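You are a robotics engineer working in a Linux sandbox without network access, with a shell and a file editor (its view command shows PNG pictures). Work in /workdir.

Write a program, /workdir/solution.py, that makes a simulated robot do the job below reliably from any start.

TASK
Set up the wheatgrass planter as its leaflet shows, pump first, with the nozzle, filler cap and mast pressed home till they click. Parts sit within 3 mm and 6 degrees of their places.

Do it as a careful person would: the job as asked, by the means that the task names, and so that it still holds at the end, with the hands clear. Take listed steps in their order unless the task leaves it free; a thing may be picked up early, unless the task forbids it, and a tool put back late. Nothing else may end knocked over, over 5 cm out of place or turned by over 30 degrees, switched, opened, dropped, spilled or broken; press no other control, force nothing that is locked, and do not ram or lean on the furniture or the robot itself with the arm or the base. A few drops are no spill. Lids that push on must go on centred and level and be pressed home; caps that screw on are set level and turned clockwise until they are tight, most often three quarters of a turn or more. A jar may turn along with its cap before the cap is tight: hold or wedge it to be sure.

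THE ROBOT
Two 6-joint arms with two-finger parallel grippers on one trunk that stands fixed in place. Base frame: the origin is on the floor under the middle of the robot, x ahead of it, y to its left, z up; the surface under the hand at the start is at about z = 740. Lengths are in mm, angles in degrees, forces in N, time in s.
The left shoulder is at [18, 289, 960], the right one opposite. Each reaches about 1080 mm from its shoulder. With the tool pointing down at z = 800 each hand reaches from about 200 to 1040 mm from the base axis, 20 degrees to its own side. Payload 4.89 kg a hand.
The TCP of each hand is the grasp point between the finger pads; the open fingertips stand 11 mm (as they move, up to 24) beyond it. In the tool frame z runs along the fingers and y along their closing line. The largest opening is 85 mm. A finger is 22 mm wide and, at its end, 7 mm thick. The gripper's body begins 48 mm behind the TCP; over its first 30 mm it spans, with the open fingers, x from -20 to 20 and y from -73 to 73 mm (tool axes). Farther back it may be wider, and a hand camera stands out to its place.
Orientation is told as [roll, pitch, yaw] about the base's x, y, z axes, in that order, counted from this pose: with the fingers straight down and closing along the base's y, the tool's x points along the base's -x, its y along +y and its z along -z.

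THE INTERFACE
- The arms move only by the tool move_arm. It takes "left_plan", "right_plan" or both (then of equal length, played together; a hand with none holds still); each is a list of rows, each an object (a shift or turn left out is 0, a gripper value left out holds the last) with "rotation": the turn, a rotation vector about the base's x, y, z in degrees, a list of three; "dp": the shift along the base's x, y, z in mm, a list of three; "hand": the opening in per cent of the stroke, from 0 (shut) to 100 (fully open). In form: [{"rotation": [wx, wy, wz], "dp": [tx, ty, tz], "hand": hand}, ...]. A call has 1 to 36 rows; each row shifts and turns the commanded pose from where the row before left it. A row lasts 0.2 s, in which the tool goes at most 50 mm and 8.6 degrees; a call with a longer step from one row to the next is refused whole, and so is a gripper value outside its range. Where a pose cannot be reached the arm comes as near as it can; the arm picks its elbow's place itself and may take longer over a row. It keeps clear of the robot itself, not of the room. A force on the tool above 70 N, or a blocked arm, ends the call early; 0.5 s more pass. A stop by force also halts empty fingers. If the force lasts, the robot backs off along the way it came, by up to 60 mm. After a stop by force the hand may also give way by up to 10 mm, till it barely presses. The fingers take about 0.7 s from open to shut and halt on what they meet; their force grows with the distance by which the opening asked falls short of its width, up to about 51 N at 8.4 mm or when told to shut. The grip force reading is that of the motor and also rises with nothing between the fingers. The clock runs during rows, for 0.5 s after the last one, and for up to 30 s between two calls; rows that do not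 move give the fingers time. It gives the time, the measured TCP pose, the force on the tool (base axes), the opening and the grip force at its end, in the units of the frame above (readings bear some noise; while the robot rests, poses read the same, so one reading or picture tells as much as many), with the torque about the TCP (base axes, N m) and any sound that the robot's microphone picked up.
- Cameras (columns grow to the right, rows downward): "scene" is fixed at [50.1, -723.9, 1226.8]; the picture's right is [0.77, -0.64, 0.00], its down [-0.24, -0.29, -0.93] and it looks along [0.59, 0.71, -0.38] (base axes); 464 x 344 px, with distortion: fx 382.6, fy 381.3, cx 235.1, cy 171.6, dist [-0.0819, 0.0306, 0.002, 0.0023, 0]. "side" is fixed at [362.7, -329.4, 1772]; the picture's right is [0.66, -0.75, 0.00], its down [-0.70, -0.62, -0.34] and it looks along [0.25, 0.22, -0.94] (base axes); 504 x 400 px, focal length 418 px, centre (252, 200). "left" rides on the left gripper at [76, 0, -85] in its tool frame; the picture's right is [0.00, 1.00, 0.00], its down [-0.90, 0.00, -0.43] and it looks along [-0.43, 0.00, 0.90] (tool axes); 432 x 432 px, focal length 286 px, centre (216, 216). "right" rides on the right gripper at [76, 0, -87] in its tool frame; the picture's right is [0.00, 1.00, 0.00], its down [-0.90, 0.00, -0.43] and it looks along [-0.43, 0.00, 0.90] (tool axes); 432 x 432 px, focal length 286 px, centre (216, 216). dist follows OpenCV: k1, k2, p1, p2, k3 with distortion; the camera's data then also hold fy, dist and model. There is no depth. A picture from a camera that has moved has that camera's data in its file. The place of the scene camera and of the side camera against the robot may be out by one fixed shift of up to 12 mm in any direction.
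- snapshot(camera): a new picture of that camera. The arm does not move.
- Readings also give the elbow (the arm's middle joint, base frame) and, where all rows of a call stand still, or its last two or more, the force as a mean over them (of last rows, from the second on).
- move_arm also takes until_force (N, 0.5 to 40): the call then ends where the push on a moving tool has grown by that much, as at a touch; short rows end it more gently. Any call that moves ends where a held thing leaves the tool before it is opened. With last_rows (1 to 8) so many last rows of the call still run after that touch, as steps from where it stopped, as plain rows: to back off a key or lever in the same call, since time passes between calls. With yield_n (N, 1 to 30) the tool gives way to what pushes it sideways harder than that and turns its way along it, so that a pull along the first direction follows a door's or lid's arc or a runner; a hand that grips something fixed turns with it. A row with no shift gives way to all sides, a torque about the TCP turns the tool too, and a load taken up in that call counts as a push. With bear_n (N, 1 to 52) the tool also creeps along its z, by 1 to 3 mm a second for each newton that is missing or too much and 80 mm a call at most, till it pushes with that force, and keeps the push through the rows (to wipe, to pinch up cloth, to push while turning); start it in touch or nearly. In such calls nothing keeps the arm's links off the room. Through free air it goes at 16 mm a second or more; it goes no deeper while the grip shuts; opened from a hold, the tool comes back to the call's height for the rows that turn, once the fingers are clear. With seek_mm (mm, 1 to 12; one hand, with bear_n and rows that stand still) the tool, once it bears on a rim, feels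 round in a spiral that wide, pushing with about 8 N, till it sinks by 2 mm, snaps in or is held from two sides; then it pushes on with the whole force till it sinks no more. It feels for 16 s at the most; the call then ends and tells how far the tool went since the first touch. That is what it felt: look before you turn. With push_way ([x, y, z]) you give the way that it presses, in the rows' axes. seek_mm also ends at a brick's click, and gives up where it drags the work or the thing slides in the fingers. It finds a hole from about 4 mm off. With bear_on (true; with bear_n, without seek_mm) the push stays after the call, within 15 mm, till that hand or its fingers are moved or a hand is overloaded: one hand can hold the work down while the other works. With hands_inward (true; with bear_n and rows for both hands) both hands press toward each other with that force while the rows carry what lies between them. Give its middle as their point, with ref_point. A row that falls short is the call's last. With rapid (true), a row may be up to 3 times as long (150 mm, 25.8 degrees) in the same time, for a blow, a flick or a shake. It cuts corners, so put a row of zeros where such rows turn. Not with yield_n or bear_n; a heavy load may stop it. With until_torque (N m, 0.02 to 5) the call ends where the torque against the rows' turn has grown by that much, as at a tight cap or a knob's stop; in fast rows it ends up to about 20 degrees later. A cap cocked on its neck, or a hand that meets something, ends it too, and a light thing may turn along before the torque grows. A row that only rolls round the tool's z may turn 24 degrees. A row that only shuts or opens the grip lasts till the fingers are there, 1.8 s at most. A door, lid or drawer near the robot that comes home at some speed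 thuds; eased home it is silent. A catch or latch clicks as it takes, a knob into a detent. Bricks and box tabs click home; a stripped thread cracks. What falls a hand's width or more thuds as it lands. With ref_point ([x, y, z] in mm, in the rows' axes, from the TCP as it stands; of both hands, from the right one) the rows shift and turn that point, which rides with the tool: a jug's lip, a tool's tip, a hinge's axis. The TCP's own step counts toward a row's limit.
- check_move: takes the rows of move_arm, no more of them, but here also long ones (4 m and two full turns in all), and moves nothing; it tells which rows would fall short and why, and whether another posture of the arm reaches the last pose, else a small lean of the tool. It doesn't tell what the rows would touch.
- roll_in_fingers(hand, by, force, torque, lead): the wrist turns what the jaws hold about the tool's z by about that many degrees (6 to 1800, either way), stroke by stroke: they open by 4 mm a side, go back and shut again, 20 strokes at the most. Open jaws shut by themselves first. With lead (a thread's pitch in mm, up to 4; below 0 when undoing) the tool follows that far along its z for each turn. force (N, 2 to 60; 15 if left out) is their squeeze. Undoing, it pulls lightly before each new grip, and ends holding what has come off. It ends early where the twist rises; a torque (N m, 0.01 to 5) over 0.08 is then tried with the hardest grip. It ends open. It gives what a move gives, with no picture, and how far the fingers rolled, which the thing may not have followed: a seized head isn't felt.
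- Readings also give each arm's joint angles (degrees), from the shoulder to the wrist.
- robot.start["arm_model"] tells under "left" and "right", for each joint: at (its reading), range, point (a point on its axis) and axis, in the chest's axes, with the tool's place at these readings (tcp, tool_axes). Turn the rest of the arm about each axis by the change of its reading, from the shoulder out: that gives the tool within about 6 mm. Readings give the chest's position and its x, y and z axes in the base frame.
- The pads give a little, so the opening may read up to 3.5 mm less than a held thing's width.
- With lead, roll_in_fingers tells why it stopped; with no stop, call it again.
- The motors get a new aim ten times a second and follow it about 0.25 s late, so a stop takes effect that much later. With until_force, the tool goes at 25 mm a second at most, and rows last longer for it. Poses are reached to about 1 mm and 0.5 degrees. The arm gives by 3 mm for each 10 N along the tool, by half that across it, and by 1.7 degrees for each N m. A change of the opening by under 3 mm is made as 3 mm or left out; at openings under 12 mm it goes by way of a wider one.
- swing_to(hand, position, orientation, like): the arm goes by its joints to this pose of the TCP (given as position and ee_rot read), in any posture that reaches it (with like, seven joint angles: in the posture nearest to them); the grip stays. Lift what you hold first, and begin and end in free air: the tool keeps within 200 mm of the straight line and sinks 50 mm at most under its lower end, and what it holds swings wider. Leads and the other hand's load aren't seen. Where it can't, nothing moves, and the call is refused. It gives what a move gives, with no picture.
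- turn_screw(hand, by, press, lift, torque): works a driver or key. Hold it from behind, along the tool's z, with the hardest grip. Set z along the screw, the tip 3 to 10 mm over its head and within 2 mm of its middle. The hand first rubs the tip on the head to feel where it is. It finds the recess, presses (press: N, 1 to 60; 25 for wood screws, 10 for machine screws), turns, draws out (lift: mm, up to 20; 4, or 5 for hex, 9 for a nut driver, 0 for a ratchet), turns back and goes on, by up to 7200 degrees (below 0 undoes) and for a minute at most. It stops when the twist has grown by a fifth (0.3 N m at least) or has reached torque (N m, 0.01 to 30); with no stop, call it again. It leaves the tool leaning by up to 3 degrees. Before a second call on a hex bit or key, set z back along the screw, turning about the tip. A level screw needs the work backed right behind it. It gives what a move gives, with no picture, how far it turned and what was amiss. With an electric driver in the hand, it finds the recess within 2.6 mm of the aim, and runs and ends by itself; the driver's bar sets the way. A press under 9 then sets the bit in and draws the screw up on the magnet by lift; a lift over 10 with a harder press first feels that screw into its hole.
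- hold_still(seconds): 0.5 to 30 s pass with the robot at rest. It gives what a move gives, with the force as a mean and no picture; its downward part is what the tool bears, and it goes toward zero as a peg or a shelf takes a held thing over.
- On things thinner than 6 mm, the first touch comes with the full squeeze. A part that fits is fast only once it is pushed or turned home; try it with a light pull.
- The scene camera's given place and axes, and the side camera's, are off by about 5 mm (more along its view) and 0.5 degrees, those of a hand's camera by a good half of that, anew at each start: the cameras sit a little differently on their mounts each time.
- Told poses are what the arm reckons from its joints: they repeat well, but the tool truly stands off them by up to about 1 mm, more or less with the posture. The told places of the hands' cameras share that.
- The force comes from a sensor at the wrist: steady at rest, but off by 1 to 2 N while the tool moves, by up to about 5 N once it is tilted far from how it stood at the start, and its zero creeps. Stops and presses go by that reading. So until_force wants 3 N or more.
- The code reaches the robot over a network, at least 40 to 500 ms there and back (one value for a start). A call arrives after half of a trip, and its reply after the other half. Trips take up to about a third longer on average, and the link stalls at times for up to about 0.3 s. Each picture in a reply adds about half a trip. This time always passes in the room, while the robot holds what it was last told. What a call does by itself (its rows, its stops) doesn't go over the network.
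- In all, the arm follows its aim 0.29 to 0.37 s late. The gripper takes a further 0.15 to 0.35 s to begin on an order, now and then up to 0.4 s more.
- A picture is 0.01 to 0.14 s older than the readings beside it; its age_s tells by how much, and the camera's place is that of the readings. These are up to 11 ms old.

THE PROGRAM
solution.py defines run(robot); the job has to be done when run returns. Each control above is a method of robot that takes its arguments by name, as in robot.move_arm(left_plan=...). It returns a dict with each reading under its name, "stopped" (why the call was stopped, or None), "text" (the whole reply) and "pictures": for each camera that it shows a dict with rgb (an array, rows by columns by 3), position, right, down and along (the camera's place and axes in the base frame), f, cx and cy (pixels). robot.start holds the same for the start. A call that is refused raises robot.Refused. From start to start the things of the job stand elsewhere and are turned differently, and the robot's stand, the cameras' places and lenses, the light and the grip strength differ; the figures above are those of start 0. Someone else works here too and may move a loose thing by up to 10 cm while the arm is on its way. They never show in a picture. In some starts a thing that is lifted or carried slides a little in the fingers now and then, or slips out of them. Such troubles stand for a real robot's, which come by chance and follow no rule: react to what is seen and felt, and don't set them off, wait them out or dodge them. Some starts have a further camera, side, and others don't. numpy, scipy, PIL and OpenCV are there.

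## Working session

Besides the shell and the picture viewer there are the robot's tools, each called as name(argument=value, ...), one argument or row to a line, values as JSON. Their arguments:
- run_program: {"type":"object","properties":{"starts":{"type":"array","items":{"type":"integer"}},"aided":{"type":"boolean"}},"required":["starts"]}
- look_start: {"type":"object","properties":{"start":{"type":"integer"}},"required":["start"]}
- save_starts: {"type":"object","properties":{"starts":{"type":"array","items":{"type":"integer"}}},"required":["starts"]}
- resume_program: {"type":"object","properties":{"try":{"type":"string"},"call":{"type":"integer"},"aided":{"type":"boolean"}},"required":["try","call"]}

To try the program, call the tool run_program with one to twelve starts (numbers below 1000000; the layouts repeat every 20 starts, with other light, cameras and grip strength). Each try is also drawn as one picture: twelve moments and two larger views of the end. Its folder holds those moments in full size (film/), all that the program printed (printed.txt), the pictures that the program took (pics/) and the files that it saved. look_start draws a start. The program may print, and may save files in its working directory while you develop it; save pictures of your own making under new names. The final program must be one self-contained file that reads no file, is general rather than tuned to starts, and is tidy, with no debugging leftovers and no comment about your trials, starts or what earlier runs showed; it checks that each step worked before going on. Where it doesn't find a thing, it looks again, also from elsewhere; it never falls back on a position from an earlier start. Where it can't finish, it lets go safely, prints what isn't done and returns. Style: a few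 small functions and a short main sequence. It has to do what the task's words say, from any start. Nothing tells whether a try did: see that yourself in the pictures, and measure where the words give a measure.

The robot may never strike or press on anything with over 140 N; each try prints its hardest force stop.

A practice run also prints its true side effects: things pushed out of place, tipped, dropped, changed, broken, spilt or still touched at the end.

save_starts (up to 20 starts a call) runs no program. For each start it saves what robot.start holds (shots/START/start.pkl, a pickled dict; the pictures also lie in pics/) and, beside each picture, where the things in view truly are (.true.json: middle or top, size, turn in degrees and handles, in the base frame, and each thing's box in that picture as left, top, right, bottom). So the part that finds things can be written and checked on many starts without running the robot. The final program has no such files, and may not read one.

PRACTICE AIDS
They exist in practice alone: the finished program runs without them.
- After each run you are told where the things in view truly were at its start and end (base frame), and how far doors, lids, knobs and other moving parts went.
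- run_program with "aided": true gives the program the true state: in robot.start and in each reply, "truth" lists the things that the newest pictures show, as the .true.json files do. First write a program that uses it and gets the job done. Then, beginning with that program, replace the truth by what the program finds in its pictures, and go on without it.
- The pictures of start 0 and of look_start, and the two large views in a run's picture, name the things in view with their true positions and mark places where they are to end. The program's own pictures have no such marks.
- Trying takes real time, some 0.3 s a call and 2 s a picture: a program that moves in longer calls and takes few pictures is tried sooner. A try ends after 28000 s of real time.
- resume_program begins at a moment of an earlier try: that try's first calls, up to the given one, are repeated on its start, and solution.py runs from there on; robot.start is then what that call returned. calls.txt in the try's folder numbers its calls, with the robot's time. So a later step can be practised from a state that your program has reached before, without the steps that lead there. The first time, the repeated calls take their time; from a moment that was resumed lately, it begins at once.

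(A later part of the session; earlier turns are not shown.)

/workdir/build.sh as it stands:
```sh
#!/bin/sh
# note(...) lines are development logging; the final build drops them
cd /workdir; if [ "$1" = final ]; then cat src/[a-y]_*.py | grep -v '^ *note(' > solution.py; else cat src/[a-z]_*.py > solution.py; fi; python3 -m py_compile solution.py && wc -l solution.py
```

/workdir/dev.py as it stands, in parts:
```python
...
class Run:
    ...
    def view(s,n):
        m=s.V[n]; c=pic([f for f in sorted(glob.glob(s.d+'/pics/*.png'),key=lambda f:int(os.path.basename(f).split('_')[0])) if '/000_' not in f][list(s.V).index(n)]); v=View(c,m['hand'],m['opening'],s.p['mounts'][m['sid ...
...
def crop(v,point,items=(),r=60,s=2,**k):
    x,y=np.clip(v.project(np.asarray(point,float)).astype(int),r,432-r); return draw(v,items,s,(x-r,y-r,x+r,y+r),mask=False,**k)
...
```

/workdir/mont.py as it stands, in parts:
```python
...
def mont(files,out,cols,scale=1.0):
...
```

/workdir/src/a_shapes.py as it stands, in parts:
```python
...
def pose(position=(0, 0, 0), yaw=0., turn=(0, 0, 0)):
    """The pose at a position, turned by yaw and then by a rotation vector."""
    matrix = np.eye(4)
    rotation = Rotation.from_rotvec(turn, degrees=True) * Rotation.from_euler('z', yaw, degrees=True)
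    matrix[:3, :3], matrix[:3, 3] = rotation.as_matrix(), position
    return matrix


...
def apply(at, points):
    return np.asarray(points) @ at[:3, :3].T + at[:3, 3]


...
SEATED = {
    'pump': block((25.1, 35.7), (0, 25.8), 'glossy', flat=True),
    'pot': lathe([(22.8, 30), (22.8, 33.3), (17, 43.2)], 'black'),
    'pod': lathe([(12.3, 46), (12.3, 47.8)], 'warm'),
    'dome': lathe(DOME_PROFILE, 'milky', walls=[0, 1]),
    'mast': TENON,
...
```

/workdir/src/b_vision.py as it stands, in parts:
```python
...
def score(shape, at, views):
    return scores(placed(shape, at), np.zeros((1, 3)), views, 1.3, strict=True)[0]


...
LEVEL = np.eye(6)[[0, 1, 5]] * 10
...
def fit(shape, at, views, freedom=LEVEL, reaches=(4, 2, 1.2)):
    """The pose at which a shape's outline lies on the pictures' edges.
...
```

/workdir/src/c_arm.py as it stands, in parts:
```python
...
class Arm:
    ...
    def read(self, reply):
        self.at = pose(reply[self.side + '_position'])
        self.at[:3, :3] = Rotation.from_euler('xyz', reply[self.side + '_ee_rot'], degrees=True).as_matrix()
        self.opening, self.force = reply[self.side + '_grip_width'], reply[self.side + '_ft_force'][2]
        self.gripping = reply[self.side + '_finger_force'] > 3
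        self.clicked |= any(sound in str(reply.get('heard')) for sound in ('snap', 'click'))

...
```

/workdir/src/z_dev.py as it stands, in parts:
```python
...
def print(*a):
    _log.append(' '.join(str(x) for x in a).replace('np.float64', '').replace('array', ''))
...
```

```bash
cd /workdir && cat src/d_job.py
```

```text
# ---------------------------------------------------------------- the room

def gaps(boxes, at, points):
    """For each box of a hand that comes down from above, the distance to the nearest of some points."""
    points = points[np.linalg.norm(points[:, :2] - at[:2, 3], axis=1) < 230]
    if tilt_of(at) > 10:
        points = np.vstack([points - UP * depth for depth in (0, 20, 45, 90, 160)])
    local = (points - at[:3, 3]) @ at[:3, :3]
    beyond = np.maximum(np.maximum(boxes[:, None, ::2] - local, (local - boxes[:, None, 1::2]) * (1, 1, 0)), 0)
    return np.linalg.norm(beyond, axis=2).min(1, initial=99)


def covered(parts, points, margin=0.):
    """Which points lie over or next to one of some parts."""
    inside = np.zeros(len(points), bool)
    for part in parts:
        frame = np.linalg.inv(pose(part.at[:3, 3], yaw_of(part.at)))
        extent, offsets = apply(frame, part.points())[:, :2], apply(frame, points)[:, :2]
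        inside |= ((offsets > extent.min(0) - margin) & (offsets < extent.max(0) + margin)).all(1)
    return inside


class Room:
    """What is known of the table and the things on it."""
    AREA = (270, 1090, -480, 540)

    def __init__(self):
        self.table = 740.
        self.tank = None
        self.loose = []
        self.fitted = []        # parts with their poses in the planter's frame
        self.clutter = np.zeros((0, 3))

    @property
    def decked(self):
        return any(part.name == 'deck' for part in self.fitted)

    def parts(self):
        planter = [] if self.tank is None else [Part('tank', self.tank)]
        return planter + [part.under(self.tank) for part in self.fitted] + self.loose

    def obstacles(self, but=None):
        points = np.vstack([np.zeros((0, 3))] + [part.points() for part in self.parts() if part is not but])
        return np.unique((points / 2).round() * 2, axis=0)

    def risk(self, boxes, at, obstacles, wanted):
        """A cost that is 1 for a touch and falls by the factor e for each wanted gap."""
        return (np.exp(-gaps(boxes, at, obstacles) / wanted).max()
                + np.exp(-gaps(boxes, at, self.clutter) / 12).sum() / 30)

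    def stock(self, views):
        """Finds the tank and the loose parts, and marks what else stands on the table."""
        bases = [base for base in stances('tank', self.table) if abs(yaw_of(base)) < 25]
        hits = search('tank', bases, self.AREA, views, 1, lambda points: covered(self.loose, points))
        if not hits or hits[0][0] < .4:
            raise Trouble('the tank is not to be seen')
        self.tank = hits[0][1]
        for name in list(KINDS)[2:]:
            count = sum(name == step for step, _ in STEPS)
            hits = search(name, stances(name, self.table), self.AREA, views, count,
                          lambda points: covered(self.parts(), points, 4))
            self.loose += [Part(name, at) for value, at in hits if value > .5]
            note(name, ' '.join('%.2f' % value for value, _ in hits))
        grid = np.stack(np.meshgrid(np.arange(280, 1120, 6), np.arange(-560, 620, 6), [self.table]), -1).reshape(-1, 3)
        self.clutter = grid[cluttered(views, grid) & ~covered(self.parts(), grid, 22)]
        self.clutter[:, 2] += np.where(self.clutter[:, 0] > self.loose[0].at[0, 3] + 60, 270, 130)

    def spot(self, name, area, views):
        """A part that is not accounted for, standing or fallen, on the table or in the planter; or None."""
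        known = [part for part in self.parts() if part.name == name]
        hits = search(name, stances(name, self.table, True), area, views, 1,
                      lambda points: covered(self.parts(), points, -4))
        hits += search(name, stances(name, self.table + (70 if self.decked else 4), True), area, views, 1,
                       lambda points: covered(known, points) | ~covered(self.parts()[:1], points))
        note('  spot', name, [(round(value, 2), at[:3, 3].round(), round(tilt_of(at))) for value, at in hits])
        value, at = max(hits, key=lambda hit: hit[0], default=(0, None))
        return Part(name, at, views) if value > .5 else None

    def free_places(self, near):
        """A few places with much bare table around them."""
        grid = np.stack(np.meshgrid(np.arange(360, 900, 30), self.tank[1, 3] + np.arange(-360, 300, 30)), -1).reshape(-1, 2)
        things = np.vstack([self.obstacles(), self.clutter])[:, :2]
        free = np.array([np.linalg.norm(things - place, axis=1).min() for place in grid])
        merit = np.minimum(free, 130) - np.linalg.norm(grid - near[:2, 3], axis=1) / 20
        places = [(value, pose((*place, self.table))) for value, place, gap in zip(merit, grid, free) if gap > 45]
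        return [at for _, at in distinct(places, 5, 80, 360)]


# ---------------------------------------------------------------- ways to hold a part

MOST_LEAN = 56


def sag(at, width, boxes=slice(None)):
    """The height of the lowest corner of the hand."""
    return min(apply(at, corners(box))[:, 2].min() for box in hand_boxes(width)[boxes])


def grasps(part):
    """The hand's poses that hold a part, each with the width between the fingers."""
    kind = part.kind
    if part.upright:
        grip, depth, leans, turn = kind.grip, 0, range(-32, 33, 8), 180
        floor = apply(part.at, grip)[2]
    else:
        grip, depth, leans, turn = (0, 0, FALLEN[part.name][1]), 7, range(-180, 180, 5), 90
        floor = part.points()[:, 2].min() + 1.5
    for yaw in range(0, 360, turn if kind.period else 10):
        frame, width = part.at @ pose(grip, yaw), kind.width
        if abs(frame[2, 1]) > .05:
            continue
        if not part.upright:
            width = np.ptp(between_heights(part.shape, grip[2] - 14, grip[2] + 14)[:, :3] @ pose(yaw=yaw)[:3, 1])
        for lean in leans:
            at = frame @ pose(turn=(0, lean, 0)) @ pose(UP * (fingertip(width) - depth))
            if tilt_of(at) < MOST_LEAN and sag(at, width) > floor - 10:
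                yield moved(at, UP * max(floor - sag(at, width), 0)), width


def footing(load, width):
    """The most upright pose in which the hand can leave its load on the plane z = 0, or None."""
    for tilt in (0, 90, -90, 180) if load.name in FALLEN else (0,):
        rest = resting(load.name, tilt * load.at[1, :3])
        hand = rest @ np.linalg.inv(load.at)
        if tilt_of(hand) < MOST_LEAN and sag(hand, width) > (-7 if tilt else 1):
            return moved(rest, UP * max(1 - sag(hand, width), 0))
    return None


def fit_to_place(load):
    """Whether a part can go to its seat as it is held; only the tall ones leave room for a leaning hand."""
    return tilt_of(load.at) < (MOST_LEAN if load.name in ('deck', 'mast', 'hood') else 10)


# ---------------------------------------------------------------- the job

class Job:
    def __init__(self, robot):
        self.arms = [Arm(robot, side) for side in ('left', 'right')]
        self.arm = self.arms[0]     # the one at work
        self.room = Room()

    # ------------------------------------------------------------ getting about

    def park(self, arm):
        arm.rise(self.room.table + 290 if self.room.tank is None else self.room.table + 240)
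        arm.move(pose((430, 430 * arm.sign, self.room.table + 300)))

    def use(self, arm):
        """Makes an arm the one at work, with the other one out of its way."""
        if arm is not self.arm:
            self.park(self.arm)
        self.arm = arm
        return arm

    def travel(self, goal, opening=None):
        """Goes up, across and down to a goal by a way that clears all things."""
        arm, routes = self.arm, []
        boxes, obstacles, start = hand_boxes(opening or arm.opening), self.room.obstacles(), arm.aim
        if arm.load:
            boxes = np.vstack([boxes, np.stack([arm.load.points().min(0), arm.load.points().max(0)], 1).ravel()])
        near = min(start[0, 3], goal[0, 3])
        for extra in range(0, 240, 20):
            height = max(start[2, 3], goal[2, 3]) + extra
            up, over = (arm.drawn_in(moved(at, UP * (height - at[2, 3]))) for at in (start, goal))
            for via in ([], [moved(at, (near - at[0, 3], 0, 0)) for at in (up, over) if at[0, 3] > near + 40]):
                way = [up, *via, over]
                risks = [self.room.risk(boxes, at, obstacles, 8) for a, b in zip(way, way[1:])
                         for at in arm.between(a, b, np.linspace(0, 1, 14))]
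                routes.append((max(risks) + np.mean(risks) + extra / 600 + .02 * len(via), way))
            if extra / 600 > min(cost for cost, _ in routes):
                break
        way = min(routes, key=lambda route: route[0])[1]
        if way[0][2, 3] > start[2, 3] + 70 and apart(way[0], start) > 1:
            way.insert(0, arm.drawn_in(moved(start, UP * 60)))
        if way[-1][2, 3] > goal[2, 3] + 70 and apart(way[-1], goal) > 1:
            way.append(arm.drawn_in(moved(goal, UP * 60)))
        arm.move(*way, goal, opening=opening)

    # ------------------------------------------------------------ finding things

    def sweep(self, arm, yaw=0):
        """Pictures of an arm's half of the table."""
        views = []
        self.use(arm).rise(self.room.table + 290)
        for x, y, pitch in ((400, 230, 0), (600, 230, 0), (800, 230, -8), (600, 40, 0)):
            at = pose((x, 50 + y * arm.sign, self.room.table + 290), yaw, (0, pitch, 0))
            arm.move(arm.drawn_in(at), opening=85)
            views.append(arm.look())
        return views

    def look_at(self, point, distance, yaw=0, pitch=0):
        """A picture with a point a little above its middle."""
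        at = pose(yaw=yaw, turn=(0, pitch, 0))
        offset = np.array([76, 0, -86]) + np.array([-.34, 0, .94]) * distance
        self.arm.move(self.arm.drawn_in(moved(at, point + apply(at, offset))))
        return self.arm.look()

    def look_around(self, near):
        """Two pictures of what lies around a place."""
        views = []
        for shift in (-60, 60):
            at = pose((near[0, 3] + 10, near[1, 3] + shift, self.room.table + 240))
            self.travel(self.arm.drawn_in(at), None if self.arm.load else 85)
            views.append(self.arm.look())
        return views

    def feel_table(self, deck):
        """Measures the table's height by a light touch on the deck's handle."""
        arm, top = self.arm, deck @ pose((*HANDLE, KINDS['deck'].height + fingertip(0)))
        arm.move(moved(top, UP * 170), moved(top, UP * 12), opening=0)
        if arm.lower(24, 4):
            self.room.table = deck[2, 3] + arm.at[2, 3] - top[2, 3]
        arm.move(moved(top, UP * 200), opening=85)

    def survey(self):
        """Calibrates both cameras on the deck and finds all things."""
        room, views, deck = self.room, [], None
        self.park(self.arms[1])
        for arm in self.arms:
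            sweep = self.sweep(arm)
            if deck is None:
                hits = search('deck', stances('deck', room.table), room.AREA, sweep)
                if not hits or hits[0][0] < .25:
                    raise Trouble('the deck is not to be seen')
                deck = hits[0][1]
            close = [self.look_at(deck[:3, 3], *way) for way in ((330, 0, -28), (300, 80), (300, -80), (300,))]
            if not views:
                deck = calibrate(sweep + close, deck, 10)[1]
                self.feel_table(deck)
                deck[2, 3] = room.table
            arm.mount, deck = calibrate(sweep + close, deck, 0)
            views += sweep
        room.loose = [Part('deck', deck)]
        note('table %.1f' % room.table, *[arm.mount.round(1) for arm in self.arms])
        room.stock(views)

    def lookouts(self, near):
        """Pictures to search, each set with its area: around a place, and then the whole table."""
        if near is not None:
            yield self.look_around(near), around(near, 160)
        for yaw in (0, 50):
            arms = sorted(self.arms, key=lambda arm: arm is not self.arm)
            yield [view for arm in arms for view in self.sweep(arm, -yaw * arm.sign)], self.room.AREA

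    def find(self, name, near=None):
        """Looks for a missing part, and for those near it that are no longer as they stood."""
        room = self.room
        for views, area in self.lookouts(near):
            for other in [part for part in room.loose if near is not None and apart(part.at, near) < 110]:
                if score(other.shape, other.at, views) < .3:
                    room.loose.remove(other)
                    room.loose.append(room.spot(other.name, around(other.at, 110), views) or other)
            part = room.spot(name, area, views)
            if part:
                room.loose.append(part)
                return part
        raise Trouble(f'the {name} is not to be seen')

    def refind(self, part, view):
        """Updates a part's pose from a close picture; tells whether it is there."""
        bases = stances(part.name, part.points()[:, 2].min(), fallen=bool(part.views))
        centre = pose(apply(part.at, part.kind.spots[0][0])) if not part.upright else part.at
        hits = search(part.name, bases, around(centre, 14), part.views + [view])
        there = bool(hits) and hits[0][0] > .5 and score(Part(part.name, hits[0][1]).shape, hits[0][1], [view]) > .25
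        note(f'  {part.name} close', [(round(v, 2), (at - part.at)[:2, 3].round(1), round(tilt_of(at))) for v, at in hits])
        if there:
            part.at = hits[0][1]
        return there

    def sight_planter(self, views, may_search=True):
        """Updates the planter's pose; if it is not where it stood, it is looked for."""
        room = self.room
        shape = np.vstack([RIM, placed(DECK, pose(UP * 62))]) if room.decked else RIM
        for view in views:
            for part in [part.under(room.tank) for part in room.fitted[3:]] + self.carried(view.hand):
                view.hide(part.points())
        tries = [room.tank]
        if not may_search:
            shifts = np.stack(np.meshgrid(np.arange(-120, 121, 6), np.arange(-120, 121, 6), [0.]), -1).reshape(-1, 3)
            for yaw in range(-32, 33, 4):
                turned = moved(room.tank, turn=(0, 0, yaw))
                tries.append(moved(turned, shifts[scores(placed(shape[::4], turned), shifts, views, 5).argmax()]))
        fits = [fit(shape, at, views, LEVEL, (4, 2, 1.2) if may_search else (8, 4, 2, 1.2)) for at in tries]
        value, at = max(((score(shape, at, views), at) for at in fits), key=lambda hit: hit[0])
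        note(f'  planter {value:.2f}', (at - room.tank)[:2, 3].round(1), round(yaw_of(at), 1))
        if value > .35:
            room.tank = at
        elif may_search:
            self.sight_planter(self.look_around(room.tank), False)
        else:
            raise Trouble('the planter is not to be seen')

    def carried(self, hand):
        return [self.arm.load.under(hand)] if self.arm.load else []

    # ------------------------------------------------------------ picking

    def options(self, part, arm, failed=()):
        """The ways in which an arm can take a part, cheapest first: cost, pose, width and opening."""
        options, obstacles = [], self.room.obstacles(part)
        for at, width in grasps(part):
            load = Part(part.name, np.linalg.inv(at) @ part.at)
            rest = pose() if fit_to_place(load) else footing(load, width)
            if rest is not None and arm.reaches(at) and arm.reaches(moved(at, UP * 50)):
                cost = (tilt_of(at) / (20 if part.upright else 300) + tilt_of(rest) / 150 + abs(arm.winding(at)) / 2000
                        + any(close_to(at, other, 8, 25) for other in failed))
                if cost < min((option[0] for option in options), default=9) + .3:
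                    options += [(cost + extra + self.room.risk(hand_boxes(width + spare), at, obstacles, 5),
                                 at, width, width + spare) for spare, extra in ((16, 0), (9, .08))]
        return sorted(options, key=lambda option: option[0])

    def plan_grasp(self, part, failed):
        """Chooses the arm and gives the hand's pose and opening for the safest way to take a part."""
        arms = sorted(self.arms, key=lambda arm: arm.wrist(pose(part.at[:3, 3]))[1] - 60 * (arm is self.arm))
        for arm in arms:
            for cost, at, width, opening in self.options(part, arm, failed)[:24]:
                if self.use(arm).confirms(at):
                    note(f'  plan {cost:.2f} lean {tilt_of(at):.0f}')
                    return at, opening
        raise Trouble(f'the {part.name} is out of reach')

    def grip(self, part, at, width):
        """Comes down around a part and shuts the fingers on it; tells whether they hold it."""
        arm, start, opening = self.arm, self.arm.aim, self.arm.opening
        arm.move(moved(at, UP * (start[2, 3] - at[2, 3])))
        if not arm.lower(start[2, 3] - at[2, 3]) or arm.at[2, 3] < at[2, 3] + 1.5:
            arm.open_to(width - part.kind.squeeze)
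            if arm.gripping and -4.5 < arm.opening - width < 3:
                held = np.linalg.inv(arm.at) @ part.at
                held[1, 3] -= apply(held, part.kind.grip)[1]
                arm.load = Part(part.name, held)
                return True
            arm.open_to(opening)
        note('  grip failed', (arm.at - at)[:3, 3].round(1))
        arm.rise(start[2, 3])
        return False

    def pick(self, part):
        failed = []
        for _ in range(8):
            planned, opening = self.plan_grasp(part, failed)
            clearance = part.points()[:, 2].max() + 14 - sag(planned, opening, slice(1))
            self.travel(self.arm.drawn_in(moved(planned, UP * clearance)), opening)
            if self.refind(part, self.arm.look()):
                at, width = min(grasps(part), key=lambda way: apart(way[0], planned) + angle_between(way[0], planned))
                if not close_to(at, planned, 6, 15):
                    continue
                if self.grip(part, at, width):
                    self.room.loose.remove(part)
                    return
                failed.append(at)
            self.room.loose.remove(part)
            part = self.find(part.name, part.at)
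        raise Trouble(f'the {part.name} could not be taken')

    def set_aside(self):
        """Puts the load on a free place of the table, as upright as the hand can bring it."""
        arm, room, load, options = self.arm, self.room, self.arm.load, []
        rest, obstacles, opening = footing(load, arm.opening), room.obstacles(), arm.opening + 14
        for place in room.free_places(arm.at) if rest is not None else []:
            for yaw in range(0, 360, 30):
                part = Part(load.name, place @ pose(yaw=yaw) @ rest)
                at = part.at @ np.linalg.inv(load.at)
                if arm.reaches(moved(at, UP * 80)) and arm.reaches(at) and arm.reaches(pose(place[:3, 3] + UP * 120)):
                    cost = room.risk(hand_boxes(opening), at, obstacles, 12) + abs(arm.winding(at) - arm.winding(arm.at)) / 900
                    if tilt_of(rest) == 90:
                        cost += min((option[0] for option in self.options(part, arm)), default=9)
                    options.append((cost, at, part))
        for cost, at, part in sorted(options, key=lambda option: option[0])[:24]:
            if arm.confirms(at):
                note(f'  aside {cost:.2f}', part.at[:3, 3].round(), round(tilt_of(part.at)), round(tilt_of(at)))
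                self.travel(moved(at, UP * 25))
                arm.lower(27 if part.upright else 25, 4)
                arm.open_to(opening)
                arm.rise(at[2, 3] + 80)
                room.loose.append(part)
                return part
        raise Trouble(f'there is no room to put the {load.name} down')

    # ------------------------------------------------------------ placing

    def plan_place(self, seat):
        """The load with that pose in the planter's frame which leaves most room for the hand."""
        arm, room, load, options = self.arm, self.room, self.arm.load, []
        obstacles, period = room.obstacles(), load.kind.period
        for yaw in range(0, 360, period) if period else yaw_of(load.at) + np.arange(0, 360, 15):
            at = room.tank @ pose(seat, yaw) @ np.linalg.inv(load.at)
            if arm.reaches(at):
                cost = room.risk(hand_boxes(arm.opening + 8), at, obstacles, 3)
                options.append((cost + abs(wrap(yaw_of(at) - yaw_of(room.tank))) / 500, yaw))
        return Part(load.name, pose(seat, min(options)[1])) if options else None

    def regard_load(self, view):
        """Corrects the load's pose for a slide between the fingers."""
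        arm = self.arm
        shape, at = TENON if arm.load.name == 'mast' else arm.load.kind.shape, arm.at @ arm.load.at
        seen = fit(shape, at, [view], LOOSE[2:3], (10, 3, 1.5))
        before, after = score(shape, at, [view]), score(shape, seen, [view])
        note('  HELD', arm.load.at.round(3).tolist())
        note(f'  held {before:.2f} {after:.2f} {seen[2, 3] - at[2, 3]:.1f}')
        if seen[2, 3] < at[2, 3] - 2 and after > max(before + .15, .45):
            arm.load.at = np.linalg.inv(arm.at) @ seen

    def insert(self, target):
        """Brings the load into its seat by touch; tells whether it is down."""
        arm, room, kind = self.arm, self.room, target.kind

        def hand(rise=0.):
            return moved(room.tank @ target.at @ np.linalg.inv(arm.load.at), UP * rise)

        def gap():
            return arm.at[2, 3] - hand()[2, 3]

        self.travel(arm.drawn_in(hand(max(kind.entry + 25, room.table + 190 - hand()[2, 3]))))
        view = arm.look()
        self.regard_load(view)
        if target.name != 'hood':
            self.sight_planter([view])
        if apart(arm.at, hand()) > 5:
            self.travel(hand(kind.entry + 25))
        arm.move(hand(gap()), hand(kind.entry + 14))
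        arm.clicked = False
        touched = arm.lower(kind.entry + 19)
        note('  touch', touched, (arm.at - hand())[:3, 3].round(1))
        if not touched:
            return False
        for options in ({}, {'seek_mm': 4}):
            if kind.clicks or gap() > 2.5:
                arm.press(35 if kind.clicks else 9, **options)
                note('  press', options, arm.clicked, (arm.at - hand())[:3, 3].round(1))
            if not arm.clicked and gap() > 2.5:
                self.regard_load(arm.look())
            if arm.clicked or gap() < (9 if target.name == 'nozzle' else 2.5):
                return True
        return False

    def press_home(self, target):
        """Presses a part with the shut fingertips till it clicks."""
        arm = self.arm
        top = pose(apply(self.room.tank @ target.at, UP * (target.kind.height + fingertip(0))), yaw_of(arm.at))
        for force in (44, 52):
            if not arm.clicked:
                arm.move(moved(top, UP * 45), moved(top, UP * 22), opening=0)
                arm.lower(26)
                arm.press(force)
                note('  top press', arm.clicked, (arm.at - top)[:3, 3].round(1))
                arm.rise(max(self.room.table + 190, top[2, 3] + 45))

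    def is_seated(self, target, views):
        shape, at = SEATED.get(target.name, target.kind.shape), self.room.tank @ target.at
        seen = fit(shape, at, views, LEVEL[:3 if target.kind.period else 2], (3, 1.5))
        note(f'  seated {score(shape, seen, views):.2f}', (seen - at)[:2, 3].round(1))
        return score(shape, seen, views) > .35 and close_to(seen, at, 4, 6)

    def place(self, target):
        """Sets the load in its seat and lets go; tells whether it is seen there."""
        arm, room, kind = self.arm, self.room, target.kind
        for _ in range(3):
            if self.insert(target):
                break
            arm.rise(arm.at[2, 3] + kind.entry + 25)
            self.sight_planter(self.look_around(room.tank), False)
        else:
            raise Trouble(f'the {target.name} does not go into its seat')
        clear = max(room.table + 190, (room.tank @ target.at)[2, 3] + kind.height + 55)
        arm.open_to(arm.opening + 8)
        arm.rise(clear)
        if kind.clicks:
            self.press_home(target)
        room.fitted.append(target)
        view = arm.look()
        if not (self.is_seated(target, [view]) or self.is_seated(target, self.look_around(room.tank @ target.at))):
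            room.fitted.remove(target)
            return False
        if kind.clicks and not arm.clicked:
            print(f'The {target.name} is in its seat, but no click was heard.')
        if target.name not in ('mast', 'hood'):
            self.sight_planter([view])
        return True

    def install(self, name, seat):
        room = self.room
        for _ in range(8):
            known = [part for part in room.loose if part.name == name]
            self.pick(min(known, key=lambda part: (not part.upright, part.at[1, 3])) if known else self.find(name))
            try:
                target = self.plan_place(seat) if fit_to_place(self.arm.load) else None
                if target is None:
                    self.set_aside()
                elif self.place(target):
                    return
                else:
                    self.find(name, room.tank @ target.at)
            except Dropped:
                near, self.arm.load = self.arm.at @ self.arm.load.at, None
                note('  dropped at', near[:3, 3].round())
                self.find(name, near)
        raise Trouble(f'the {name} could not be fitted')

    def stand_clear(self, errors):
        """Puts down what the hand still holds and takes the arm away."""
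        with suppress(*errors):
            if self.arm.load:
                self.set_aside()
        with suppress(*errors):
            if self.arm.load:
                self.arm.lower(self.arm.at[2, 3] - self.room.table)
                self.arm.open_to(self.arm.opening + 14)
            self.park(self.arm)


def run(robot):
    job, errors = Job(robot), (Trouble, robot.Refused)
    try:
        job.survey()
        for name, seat in STEPS:
            note(name, seat)
            job.install(name, seat)
        print('The planter is set up.')
    except errors as trouble:
        print(f'Stopped: {trouble}. Not fitted:', ', '.join(name for name, _ in STEPS[len(job.room.fitted):]))
    job.stand_clear(errors)
```

```bash
cd /workdir && cat src/z_dev.py && cat dev.py && cat lg.sh && cat ev.py && ls runs
```

```text
# ---- development harness (not in the final file)
import json as _json, time as _time, traceback as _tb, builtins as _b
_run = run
_log = []
def print(*a):
    _log.append(' '.join(str(x) for x in a).replace('np.float64', '').replace('array', ''))
note = print
class _Spy:
    def __init__(s, robot):
        s.r, s.start, s.Refused, s.n, s.calls = robot, robot.start, robot.Refused, 0, []
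    def __getattr__(s, name):
        def call(**kw):
            r = getattr(s.r, name)(**kw); s.n += 1
            keep = {k: v for k, v in r.items() if k not in ('pictures', 'text', 'chest axes', 'chest position') and 'elbow' not in k}
            s.calls.append(dict(n=s.n, name=name, log=len(_log), kw={k: (len(v) if 'plan' in k else v) for k, v in kw.items()},
                dp=[np.sum([r.get('dp', (0, 0, 0)) for r in v], 0).round(2) for k, v in kw.items() if 'plan' in k], **keep))
            if name == 'snapshot': _log.append('    [pic %d %s]' % (s.n, kw['camera']))
            if r.get('heard') or (r.get('stopped') and 'until_force' not in kw): _log.append('    [%d heard %s; stopped %s]' % (s.n, r.get('heard'), r.get('stopped')))
            return r
        return call
import pickle as _pk
_views = []
_look = Arm.look
def _look2(self):
    v = _look(self); _views.append(dict(n=self.robot.n, side=self.side, hand=self.at, opening=self.opening, mount=self.mount, room=_pk.dumps([(p.name, p.at) for p in _job[0].room.parts()]), table=_job[0].room.table)); return v
Arm.look = _look2
_job = []
_init = Job.__init__
def _init2(self, robot):
    _init(self, robot); _job.append(self)
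Job.__init__ = _init2
def run(robot):
    spy = _Spy(robot); t0 = _time.time()
    try:
        _run(spy)
    except Exception:
        _log.append(_tb.format_exc())
    _json.dump(spy.calls, open('calls.json', 'w'), default=lambda o: np.asarray(o).tolist())
    _pk.dump(dict(views=_views, mounts={a.side: a.mount for a in _job[0].arms}, clutter=_job[0].room.clutter, table=_job[0].room.table), open('views.pkl', 'wb'))
    open('log.txt', 'w').write('\n'.join(_log) + '\n')
    _b.print('\n'.join([l for l in _log if not l.startswith('    [pic')][-2:]), '| calls', spy.n, 'real %.0f s' % (_time.time() - t0))
import glob,json,sys,time,os,numpy as np,cv2
from mont import mont
src=''.join(open(f).read() for f in sorted(glob.glob('/workdir/src/[a-y]_*.py')))
note=print
exec(compile(src,'solution','exec'))
def pic(f):
    f=f.replace('.png','').replace('.json','')
    c=json.load(open(f+'.json')); c['rgb']=cv2.imread(f+'.png')[:,:,::-1].copy(); return c
def handpose(p,r):
    m=pose(p); m[:3,:3]=Rotation.from_euler('xyz',r,degrees=True).as_matrix(); return m
def view_of(f,w=85,mount=np.zeros(6)):
    c=pic(f); h='left' if 'left' in f else 'right'
    A=np.stack([c['right'],c['down'],c['along']],1)
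    B=np.stack([[0,1,0],[.9,0,.43]/np.hypot(.9,.43),[.43,0,-.9]/np.hypot(.9,.43)],1)
    H=np.eye(4); H[:3,:3]=Rotation.from_matrix(A@B.T).as_matrix(); H[:3,3]=np.array(c['position'])-H[:3,:3]@[-76,0,86]
    v=View(c,H,w,mount); v.rgb=c['rgb']; v.name=f; return v
def draw(v,items=(),s=2,box=None,mask=True,reach=None):
    im=cv2.resize(v.rgb[:,:,::-1],None,fx=s,fy=s,interpolation=cv2.INTER_CUBIC)
    if mask:
        cs,_=cv2.findContours(cv2.resize(v.free,None,fx=s,fy=s,interpolation=cv2.INTER_NEAREST),cv2.RETR_LIST,cv2.CHAIN_APPROX_SIMPLE); cv2.drawContours(im,cs,-1,(0,255,255),1)
    for shape,at in items:
        sh=placed(shape,at)
        P=v.project(outline(sh,np.zeros((1,3)),v)[1])
        for u,w in P*s:
            if abs(u)<5000 and abs(w)<5000: cv2.circle(im,(int(u),int(w)),1,(0,0,255),-1)
        if reach:
            for u,w in edges(sh,v,reach)[1]*s: cv2.circle(im,(int(u),int(w)),1,(0,255,0),-1)
    if box is not None: im=im[max(box[1],0)*s:box[3]*s,max(box[0],0)*s:box[2]*s]
    return im
import pickle
class Run:
    def __init__(s,d):
        s.d=d=glob.glob(f'/workdir/runs/{d}*')[0]; s.calls=json.load(open(d+'/calls.json')); s.p=pickle.load(open(d+'/views.pkl','rb')); s.V={v['n']:v for v in s.p['views']}
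    def view(s,n):
        m=s.V[n]; c=pic([f for f in sorted(glob.glob(s.d+'/pics/*.png'),key=lambda f:int(os.path.basename(f).split('_')[0])) if '/000_' not in f][list(s.V).index(n)]); v=View(c,m['hand'],m['opening'],s.p['mounts'][m['side']]); v.rgb=c['rgb']; v.parts=pickle.loads(m['room']); v.truth=s.calls[n-1].get('truth'); v.n=n; return v
def helds(R):
    log=open(R.d+'/log.txt').read().split('\n'); out=[]; name=None; names=[]
    for l in log:
        if l[:1].isalpha() and '(' in l: name=l.split()[0]
        names.append(name)
    for c in R.calls:
        if c['name']=='snapshot' and c['log']+1<len(log) and 'HELD' in log[c['log']+1]:
            out.append((names[c['log']],c['n'],np.array(eval(log[c['log']+1][7:]))))
    return out
def tagged(R,tag):
    """call numbers of the snapshots whose next log line contains tag"""
    log=open(R.d+'/log.txt').read().split('\n')
    return [c['n'] for c in R.calls if c['name']=='snapshot' and c['log']+1<len(log) and tag in log[c['log']+1]]
def crop(v,point,items=(),r=60,s=2,**k):
    x,y=np.clip(v.project(np.asarray(point,float)).astype(int),r,432-r); return draw(v,items,s,(x-r,y-r,x+r,y+r),mask=False,**k)
def nearest_part(v,name):
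    return min([at for n,at in v.parts if n==name],key=lambda at:apart(at,v.hand))
#!/bin/sh
# compact log: one line per part
grep -v -e '\[pic' -e HELD /workdir/runs/$1*/log.txt | sed 's/  */ /g; s/\[ /[/g; s/; stopped None//' | awk '/^[a-zA-Z]/{printf "\n%s",$0;next}{printf " |%s",$0}'; echo
from dev import *
from multiprocessing import Pool
S=pickle.load(open('set.pkl','rb'))
ORDER=('tank','mast','hood','pot','pod','dome','float','cap','nozzle','pump')
def one(s):
    D=S[s]; R=Run(D['run']); views=[R.view(n) for n in D['sweep']]
    truth=D['truth']+[(n,at) for n,at in D['room'] if n in('mast','cap','nozzle','tank')]
    room=Room(); room.table=D['table']; flat=pose(UP*room.table); room.loose=[Part(n,at) for n,at in truth if n=='deck']
    out='%3d '%s; t0=time.time()
    for name in ORDER:
        T=[at for n,at in truth if n==name]; kind=KINDS[name]
        if len(sys.argv)>1 and name not in sys.argv[1:]:
            room.loose+=[Part(name,at) for at in T]; continue
        hits=search(name,[b for b in stances(name,room.table) if name!='tank' or abs(yaw_of(b))<25],room.AREA,views,len(T)+1,lambda p:covered(room.loose,p,4))
        def err(at): return min((apart(at,t)+(abs(wrap(yaw_of(at)-yaw_of(t),kind.period))/3 if kind.period else 0)) for t in T)
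        tv=[v for v,at in hits if err(at)<6]; fv=[v for v,at in hits if err(at)>=6]
        lo=min(tv) if len(tv)==len(T) else 0; hi=max(fv+[0])
        out+='%s %.2f/%.2f%s '%(name,lo,hi,'!!' if lo<hi+.1 else '  ')
        room.loose+=[Part(name,at) for at in T]
    return out+'%.0fs'%(time.time()-t0)
if __name__=='__main__':
    with Pool(2) as p:
        for l in p.imap(one,list(S)): print(l)
002_start0
003_start0
004_start0
005_start0
006_start0
007_start0
008_start20
008_start21
008_start22
008_start23
009_start21
009_start22
010_start21
010_start22
011_start21
011_start22
012_start23
012_start24
012_start25
012_start26
012_start27
012_start28
012_start29
012_start30
012_start31
012_start32
012_start33
012_start35
```

```bash
cd /workdir && ./build.sh
```

```text
1255 solution.py
```

run_program(
  starts=[25,30],
  aided=true,
)

```text
start 25: the program ran to its end; ended at 566 s after 238 calls; force stops 0; side effects: none; picture: runs/014_start25/film.png
truly, at the start (base frame, mm): black water pump middle [788.0, -97.0, 759.0], turned 125.0 degrees; teal planter deck middle [782.0, 84.0, 755.0], turned -90.0 degrees; black net pot middle [753.0, -185.0, 761.0], turned 176.0 degrees; brown seed pod middle [514.0, 92.0, 764.0], turned 53.0 degrees; clear dome middle [560.0, 365.0, 757.0], turned -48.0 degrees; black net pot middle [574.0, -102.0, 761.0], turned -107.0 degrees; brown seed pod middle [375.0, 60.0, 764.0], turned -48.0 degrees; clear dome middle [428.0, 125.0, 757.0], turned 126.0 degrees; black net pot middle [823.0, -166.0, 761.0], turned -106.0 degrees; brown seed pod middle [636.0, -92.0, 764.0], turned -102.0 degrees; clear dome middle [462.0, 378.0, 757.0], turned 124.0 degrees; black net pot middle [402.0, -128.0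, 761.0], turned 68.0 degrees; brown seed pod middle [841.0, -271.0, 764.0], turned 118.0 degrees; clear dome middle [510.0, 176.0, 757.0], turned 145.0 degrees; red level float middle [682.0, -174.0, 767.0], turned -162.0 degrees; white lamp hood middle [821.0, 396.0, 750.0], turned -174.0 degrees
truly, at the end (base frame, mm): black water pump middle [602.0, 100.0, 764.0], turned 90.0 degrees; teal planter deck middle [626.0, 99.0, 817.0], turned -90.0 degrees; black net pot middle [641.0, 3.0, 801.0], turned 146.0 degrees; brown seed pod middle [514.0, 92.0, 764.0], turned 53.0 degrees; clear dome middle [560.0, 365.0, 757.0], turned -48.0 degrees; black net pot middle [641.0, 195.0, 801.0], turned -157.0 degrees; brown seed pod middle [450.0, -231.0, 764.0], turned -133.0 degrees; clear dome middle [428.0, 125.0, 757.0], turned 126.0 degrees; black net pot middle [641.0, 66.0, 801.0], turned -134.0 degrees; brown seed pod middle [640.0, 67.0, 807.0], turned -24.0 degrees; clear dome middle [462.0, 378.0, 757.0], turned 124.0 degrees; black net pot middle [641.0, 130.0, 801.0], turned 9.0 degrees; brown seed pod middle [641.0, 4.0, 807.0], turned 48.0 degrees; clear dome middle [510.0, 176.0, 757.0], turned 145.0 degrees; red level float middle [682.0, -174.0, 767.0], turned -162.0 degrees; white lamp hood middle [821.0, 396.0, 750.0], turned -174.0 degrees
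Stopped: the pod does not go into its seat. Not fitted: pod, pod, pod, dome, dome, dome, dome, float, cap, mast, hood
  aside 0.01 [ 450. -231.  740.] 0 0 | calls 238 real 813 s

start 30: the program ran to its end; ended at 89 s after 41 calls; force stops 0; side effects: none; picture: runs/014_start30/film.png
truly, at the start (base frame, mm): black water pump middle [639.0, -109.0, 759.0], turned -38.0 degrees; teal planter deck middle [790.0, 150.0, 755.0], turned -90.0 degrees; black net pot middle [407.0, 106.0, 761.0], turned -52.0 degrees; brown seed pod middle [482.0, 152.0, 764.0], turned -164.0 degrees; clear dome middle [817.0, 329.0, 757.0], turned -165.0 degrees; black net pot middle [502.0, 35.0, 761.0], turned -163.0 degrees; brown seed pod middle [766.0, -32.0, 764.0], turned -83.0 degrees; clear dome middle [572.0, 397.0, 757.0], turned -174.0 degrees; black net pot middle [433.0, -152.0, 761.0], turned -100.0 degrees; brown seed pod middle [704.0, -26.0, 764.0], turned 65.0 degrees; clear dome middle [564.0, 328.0, 757.0], turned -88.0 degrees; black net pot middle [733.0, -167.0, 761.0], turned -118.0 degrees; brown seed pod middle [552.0, -136.0, 764.0], turned -80.0 degrees; clear dome middle [454.0, 370.0, 757.0], turned -18.0 degrees; red level float middle [648.0, -54.0, 767.0], turned -146.0 degrees; white lamp hood middle [870.0, 436.0, 750.0], turned -176.0 degrees
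truly, at the end (base frame, mm): black water pump middle [639.0, -109.0, 759.0], turned -38.0 degrees; teal planter deck middle [790.0, 150.0, 755.0], turned -90.0 degrees; black net pot middle [407.0, 106.0, 761.0], turned -52.0 degrees; brown seed pod middle [482.0, 152.0, 764.0], turned -164.0 degrees; clear dome middle [817.0, 329.0, 757.0], turned -165.0 degrees; black net pot middle [502.0, 35.0, 761.0], turned -163.0 degrees; brown seed pod middle [766.0, -32.0, 764.0], turned -83.0 degrees; clear dome middle [572.0, 397.0, 757.0], turned -174.0 degrees; black net pot middle [433.0, -152.0, 761.0], turned -100.0 degrees; brown seed pod middle [704.0, -26.0, 764.0], turned 65.0 degrees; clear dome middle [564.0, 328.0, 757.0], turned -88.0 degrees; black net pot middle [733.0, -167.0, 761.0], turned -118.0 degrees; brown seed pod middle [552.0, -136.0, 764.0], turned -80.0 degrees; clear dome middle [454.0, 370.0, 757.0], turned -18.0 degrees; red level float middle [648.0, -54.0, 767.0], turned -146.0 degrees; white lamp hood middle [870.0, 436.0, 750.0], turned -176.0 degrees
table 739.6 [-1.9  1.2 -1.1  0.1  0.  -0. ] [ 2.2 -0.9  2.5 -0.1  0.  -0.1]
Stopped: the tank is not to be seen. Not fitted: pump, nozzle, deck, pot, pot, pot, pot, pod, pod, pod, pod, dome, dome, dome, dome, float, cap, mast, hood | calls 41 real 70 s
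```

```bash
cd /workdir && ./lg.sh 014_start25; ./lg.sh 014_start30
```

```text
table 739.5 [-1.7 1. -2.3 -0.2 0. 0.1] [-0. 2. -3.9 -0.2 -0.4 0.2]
mast 0.54
hood 0.85
pot 0.99 0.91 0.87 0.84
pod 0.97 0.96 0.94 0.89
dome 0.95 0.90 0.89 0.87
float 0.90
cap 0.95
nozzle 1.00
pump 0.87
pump (-24, 0, 5) | plan 0.31 lean 0 | pump close [((0.89), ([-0.8, 0. ]), 0)] | held 0.91 0.86 0.4 | planter 0.93 [-0.2 -0.1] 0.0 | touch True [0.1 -0.1 4.8] | press {} False [0. 0. -0.2] | seated 0.93 [-1.9 -0.3] | planter 0.91 [0.4 -0.2] 0.1
nozzle (-24, 0, 33) | plan 0.00 lean 0 | nozzle close [((0.97), ([-1.4, 0.3]), 0)] | held 0.91 0.90 -0.4 | planter 0.93 [-0.1 -0. ] 0.1 | touch True [0.5 0.1 7.7] | [63 heard snap] | press {} True [0.8 0.6 -0.6] | seated 0.97 [0.8 -1.1] | planter 0.86 [-0.1 -0.1] 0.1
deck (0, 0, 62) | plan 0.01 lean 0 | deck close [((0.85), ([-0.7, 0.4]), 0)] | held 0.77 0.72 0.3 | planter 0.95 [0.2 0.7] -0.1 | touch True [-0.5 -0.2 0. ] | seated 0.81 [-0.3 -0.9] | planter 0.85 [-0.1 -0.6] 0.1
pot (14, -96, 40) | plan 0.08 lean 0 | pot close [((0.73), ([-1.1, -0.3]), 0)] | held 0.58 0.58 0.3 | planter 0.78 [-0.7 -1.2] 0.3 | touch True [-0.2 0.4 0. ] | seated 0.95 [1.2 -0.5] | planter 0.73 [0.5 0.8] -0.0
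pot (14, -32, 40) | plan 0.15 lean 0 | pot close [((0.91), ([-0.9, -0.3]), 0)] | held 0.49 0.49 0.3 | planter 0.81 [0.1 -0.9] -0.0 | touch True [0.5 -0.1 -0.1] | seated 0.99 [1.5 -0.6] | planter 0.82 [0.1 0.2] -0.0
pot (14, 32, 40) | plan 0.07 lean 0 | pot close [((0.87), ([-0.3, -0.5]), 0)] | held 0.47 0.49 1.2 | planter 0.75 [-0.1 0.2] 0.1 | touch True [-0. -0.4 -0.3] | seated 1.00 [1.3 -0.9] | planter 0.79 [-0.1 0.3] 0.2
pot (14, 96, 40) | plan 0.03 lean 0 | pot close [((0.89), ([-0.4, -0.3]), 0)] | held 0.63 0.61 0.5 | planter 0.74 [0.3 0.6] -0.1 | touch True [-0.5 -0. -0.4] | seated 0.90 [0.6 -0.4] | planter 0.82 [-0.4 -0.1] 0.1
pod (14, -96, 43) | plan 0.13 lean 0 | pod close [((0.92), ([-0.8, -0.8]), 0)] | held 0.49 0.57 1.2 | planter 0.73 [-0.1 0. ] -0.1 | touch True [0.5 0.3 0.3] | seated 0.39 [1.2 1.2] | planter 0.71 [-0.3 0.1] -0.1
pod (14, -32, 43) | plan 0.04 lean 0 | pod close [((1.0), ([0.1, 0.8]), 0)] | held 0.51 0.50 -0.2 | planter 0.77 [0.5 -1. ] 0.1 | touch True [-0. -0.6 1.2] | seated 0.33 [2.6 -0.6] | seated 0.26 [0.9 0.2] | spot pod [((0.32), ([523., 84., 749.]), 86), ((0.24), ([677., 5., 819.]), 86)] | spot pod [((0.51), ([375., 55., 740.]), 0), ((0.27), ([679., 63., 819.]), 86)] | plan 0.32 lean 0 | pod close [((0.97), ([0.7, 3.6]), 0)] | held 0.38 0.49 1.0 | planter 0.89 [0.3 0.6] -0.1 | touch True [0.4 1. 48.6] | press {} False [0.8 0.6 48.4] | held 0.17 0.11 1.5 | press {'seek_mm': 4} False [0.5 0.5 45.4] | held 0.04 0.28 4.6 | planter 0.86 [-0.1 0.8] -0.1 | held 0.37 0.59 4.6 | planter 0.91 [0.2 -0.8] -0.1 | touch True [-0. -0. 45.3] | press {} False [-0.6 -0.2 45.2] | held 0.02 0.27 4.7 | press {'seek_mm': 4} False [-0.2 -0.5 42.6] | held 0.03 0.28 7.0 | planter 0.85 [-0. 0.7] -0.1 | held 0.24 0.52 6.5 | planter 0.91 [0. -0.6] -0.1 | touch True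 [0.1 -0.2 42.7] | press {} False [-0.3 -0.3 42.7] | held 0.06 0.21 7.0 | press {'seek_mm': 4} False [-0.8 0.1 39.9] | held 0.04 0.29 -8.9 | planter 0.81 [-0. 0.6] -0.1
Stopped: the pod does not go into its seat. Not fitted: pod, pod, pod, dome, dome, dome, dome, float, cap, mast, hood | aside 0.01 [450. -231. 740.] 0 0

table 739.6 [-1.9 1.2 -1.1 0.1 0. -0. ] [2.2 -0.9 2.5 -0.1 0. -0.1]
Stopped: the tank is not to be seen. Not fitted: pump, nozzle, deck, pot, pot, pot, pot, pod, pod, pod, pod, dome, dome, dome, dome, float, cap, mast, hood
```

```bash
cd /workdir && export OMP_NUM_THREADS=1 OPENBLAS_NUM_THREADS=1 && cat > t12.py <<'E'
from dev import *
ims=[]
for r in ('014_start25','012_start23','012_start29','011_start21','011_start22','012_start27'):
    R=Run(r)
    log=open(R.d+'/log.txt').read().split('\n'); name=None; names=[]
    for l in log:
        if l[:1].isalpha() and '(' in l: name=l
        names.append(name)
    k=0
    for c in R.calls:
        if c['name']=='snapshot' and c['log']+1<len(log) and 'seated' in log[c['log']+1] and names[c['log']].startswith('pod'):
            v=R.view(c['n']); tank=[at for n,at in v.parts if n=='tank'][0]; seat=eval(names[c['log']][4:])
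            at=tank@pose(seat); sh=SEATED['pod']; seen=fit(sh,at,[v],LEVEL[:2],(3,1.5))
            print(r,c['n'],round(score(sh,seen,[v]),2))
            ims.append(crop(v,apply(at,(0,0,47)),[(sh,seen)] if k%2 else [],r=40,s=3)); k+=1
cv2.imwrite('v/a.png',mont(ims,6))
E
python3 t12.py; cat mont.py
```

```text
014_start25 144 0.33
014_start25 156 0.39
014_start25 160 0.35
012_start23 173 0.35
012_start23 185 0.27
012_start23 197 0.28
012_start23 209 0.28
012_start29 138 0.46
012_start29 150 0.37
012_start29 162 0.4
012_start29 174 0.34
011_start21 185 0.43
011_start21 203 0.44
011_start21 221 0.41
011_start21 237 0.4
011_start22 189 0.37
011_start22 205 0.3
011_start22 221 0.41
011_start22 235 0.39
012_start27 170 0.36
012_start27 187 0.3
012_start27 199 0.4
012_start27 211 0.37
import sys,cv2,numpy as np
def mont(files,out,cols,scale=1.0):
    ims=[cv2.imread(f) if isinstance(f,str) else f for f in files]
    ims=[cv2.resize(i,None,fx=scale,fy=scale,interpolation=cv2.INTER_CUBIC if scale>1 else cv2.INTER_AREA) for i in ims]
    h=max(i.shape[0] for i in ims); w=max(i.shape[1] for i in ims)
    rows=(len(ims)+cols-1)//cols
    M=np.zeros((rows*h,cols*w,3),np.uint8)
    for k,i in enumerate(ims):
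        M[k//cols*h:k//cols*h+i.shape[0],k%cols*w:k%cols*w+i.shape[1]]=i
    cv2.imwrite(out,M)
if __name__=='__main__':
    mont(sys.argv[4:],sys.argv[1],int(sys.argv[2]),float(sys.argv[3]))Traceback (most recent call last):
  File "/workdir/t12.py", line 16, in <module>
    cv2.imwrite('v/a.png',mont(ims,6))
                          ~~~~^^^^^^^
TypeError: mont() missing 1 required positional argument: 'cols'
```

```bash
cd /workdir && export OMP_NUM_THREADS=1 OPENBLAS_NUM_THREADS=1 && sed -i "s#cv2.imwrite('v/a.png',mont(ims,6))#mont(ims,'v/a.png',6)#" t12.py && python3 t12.py >/dev/null
```

```text
(no output)
```

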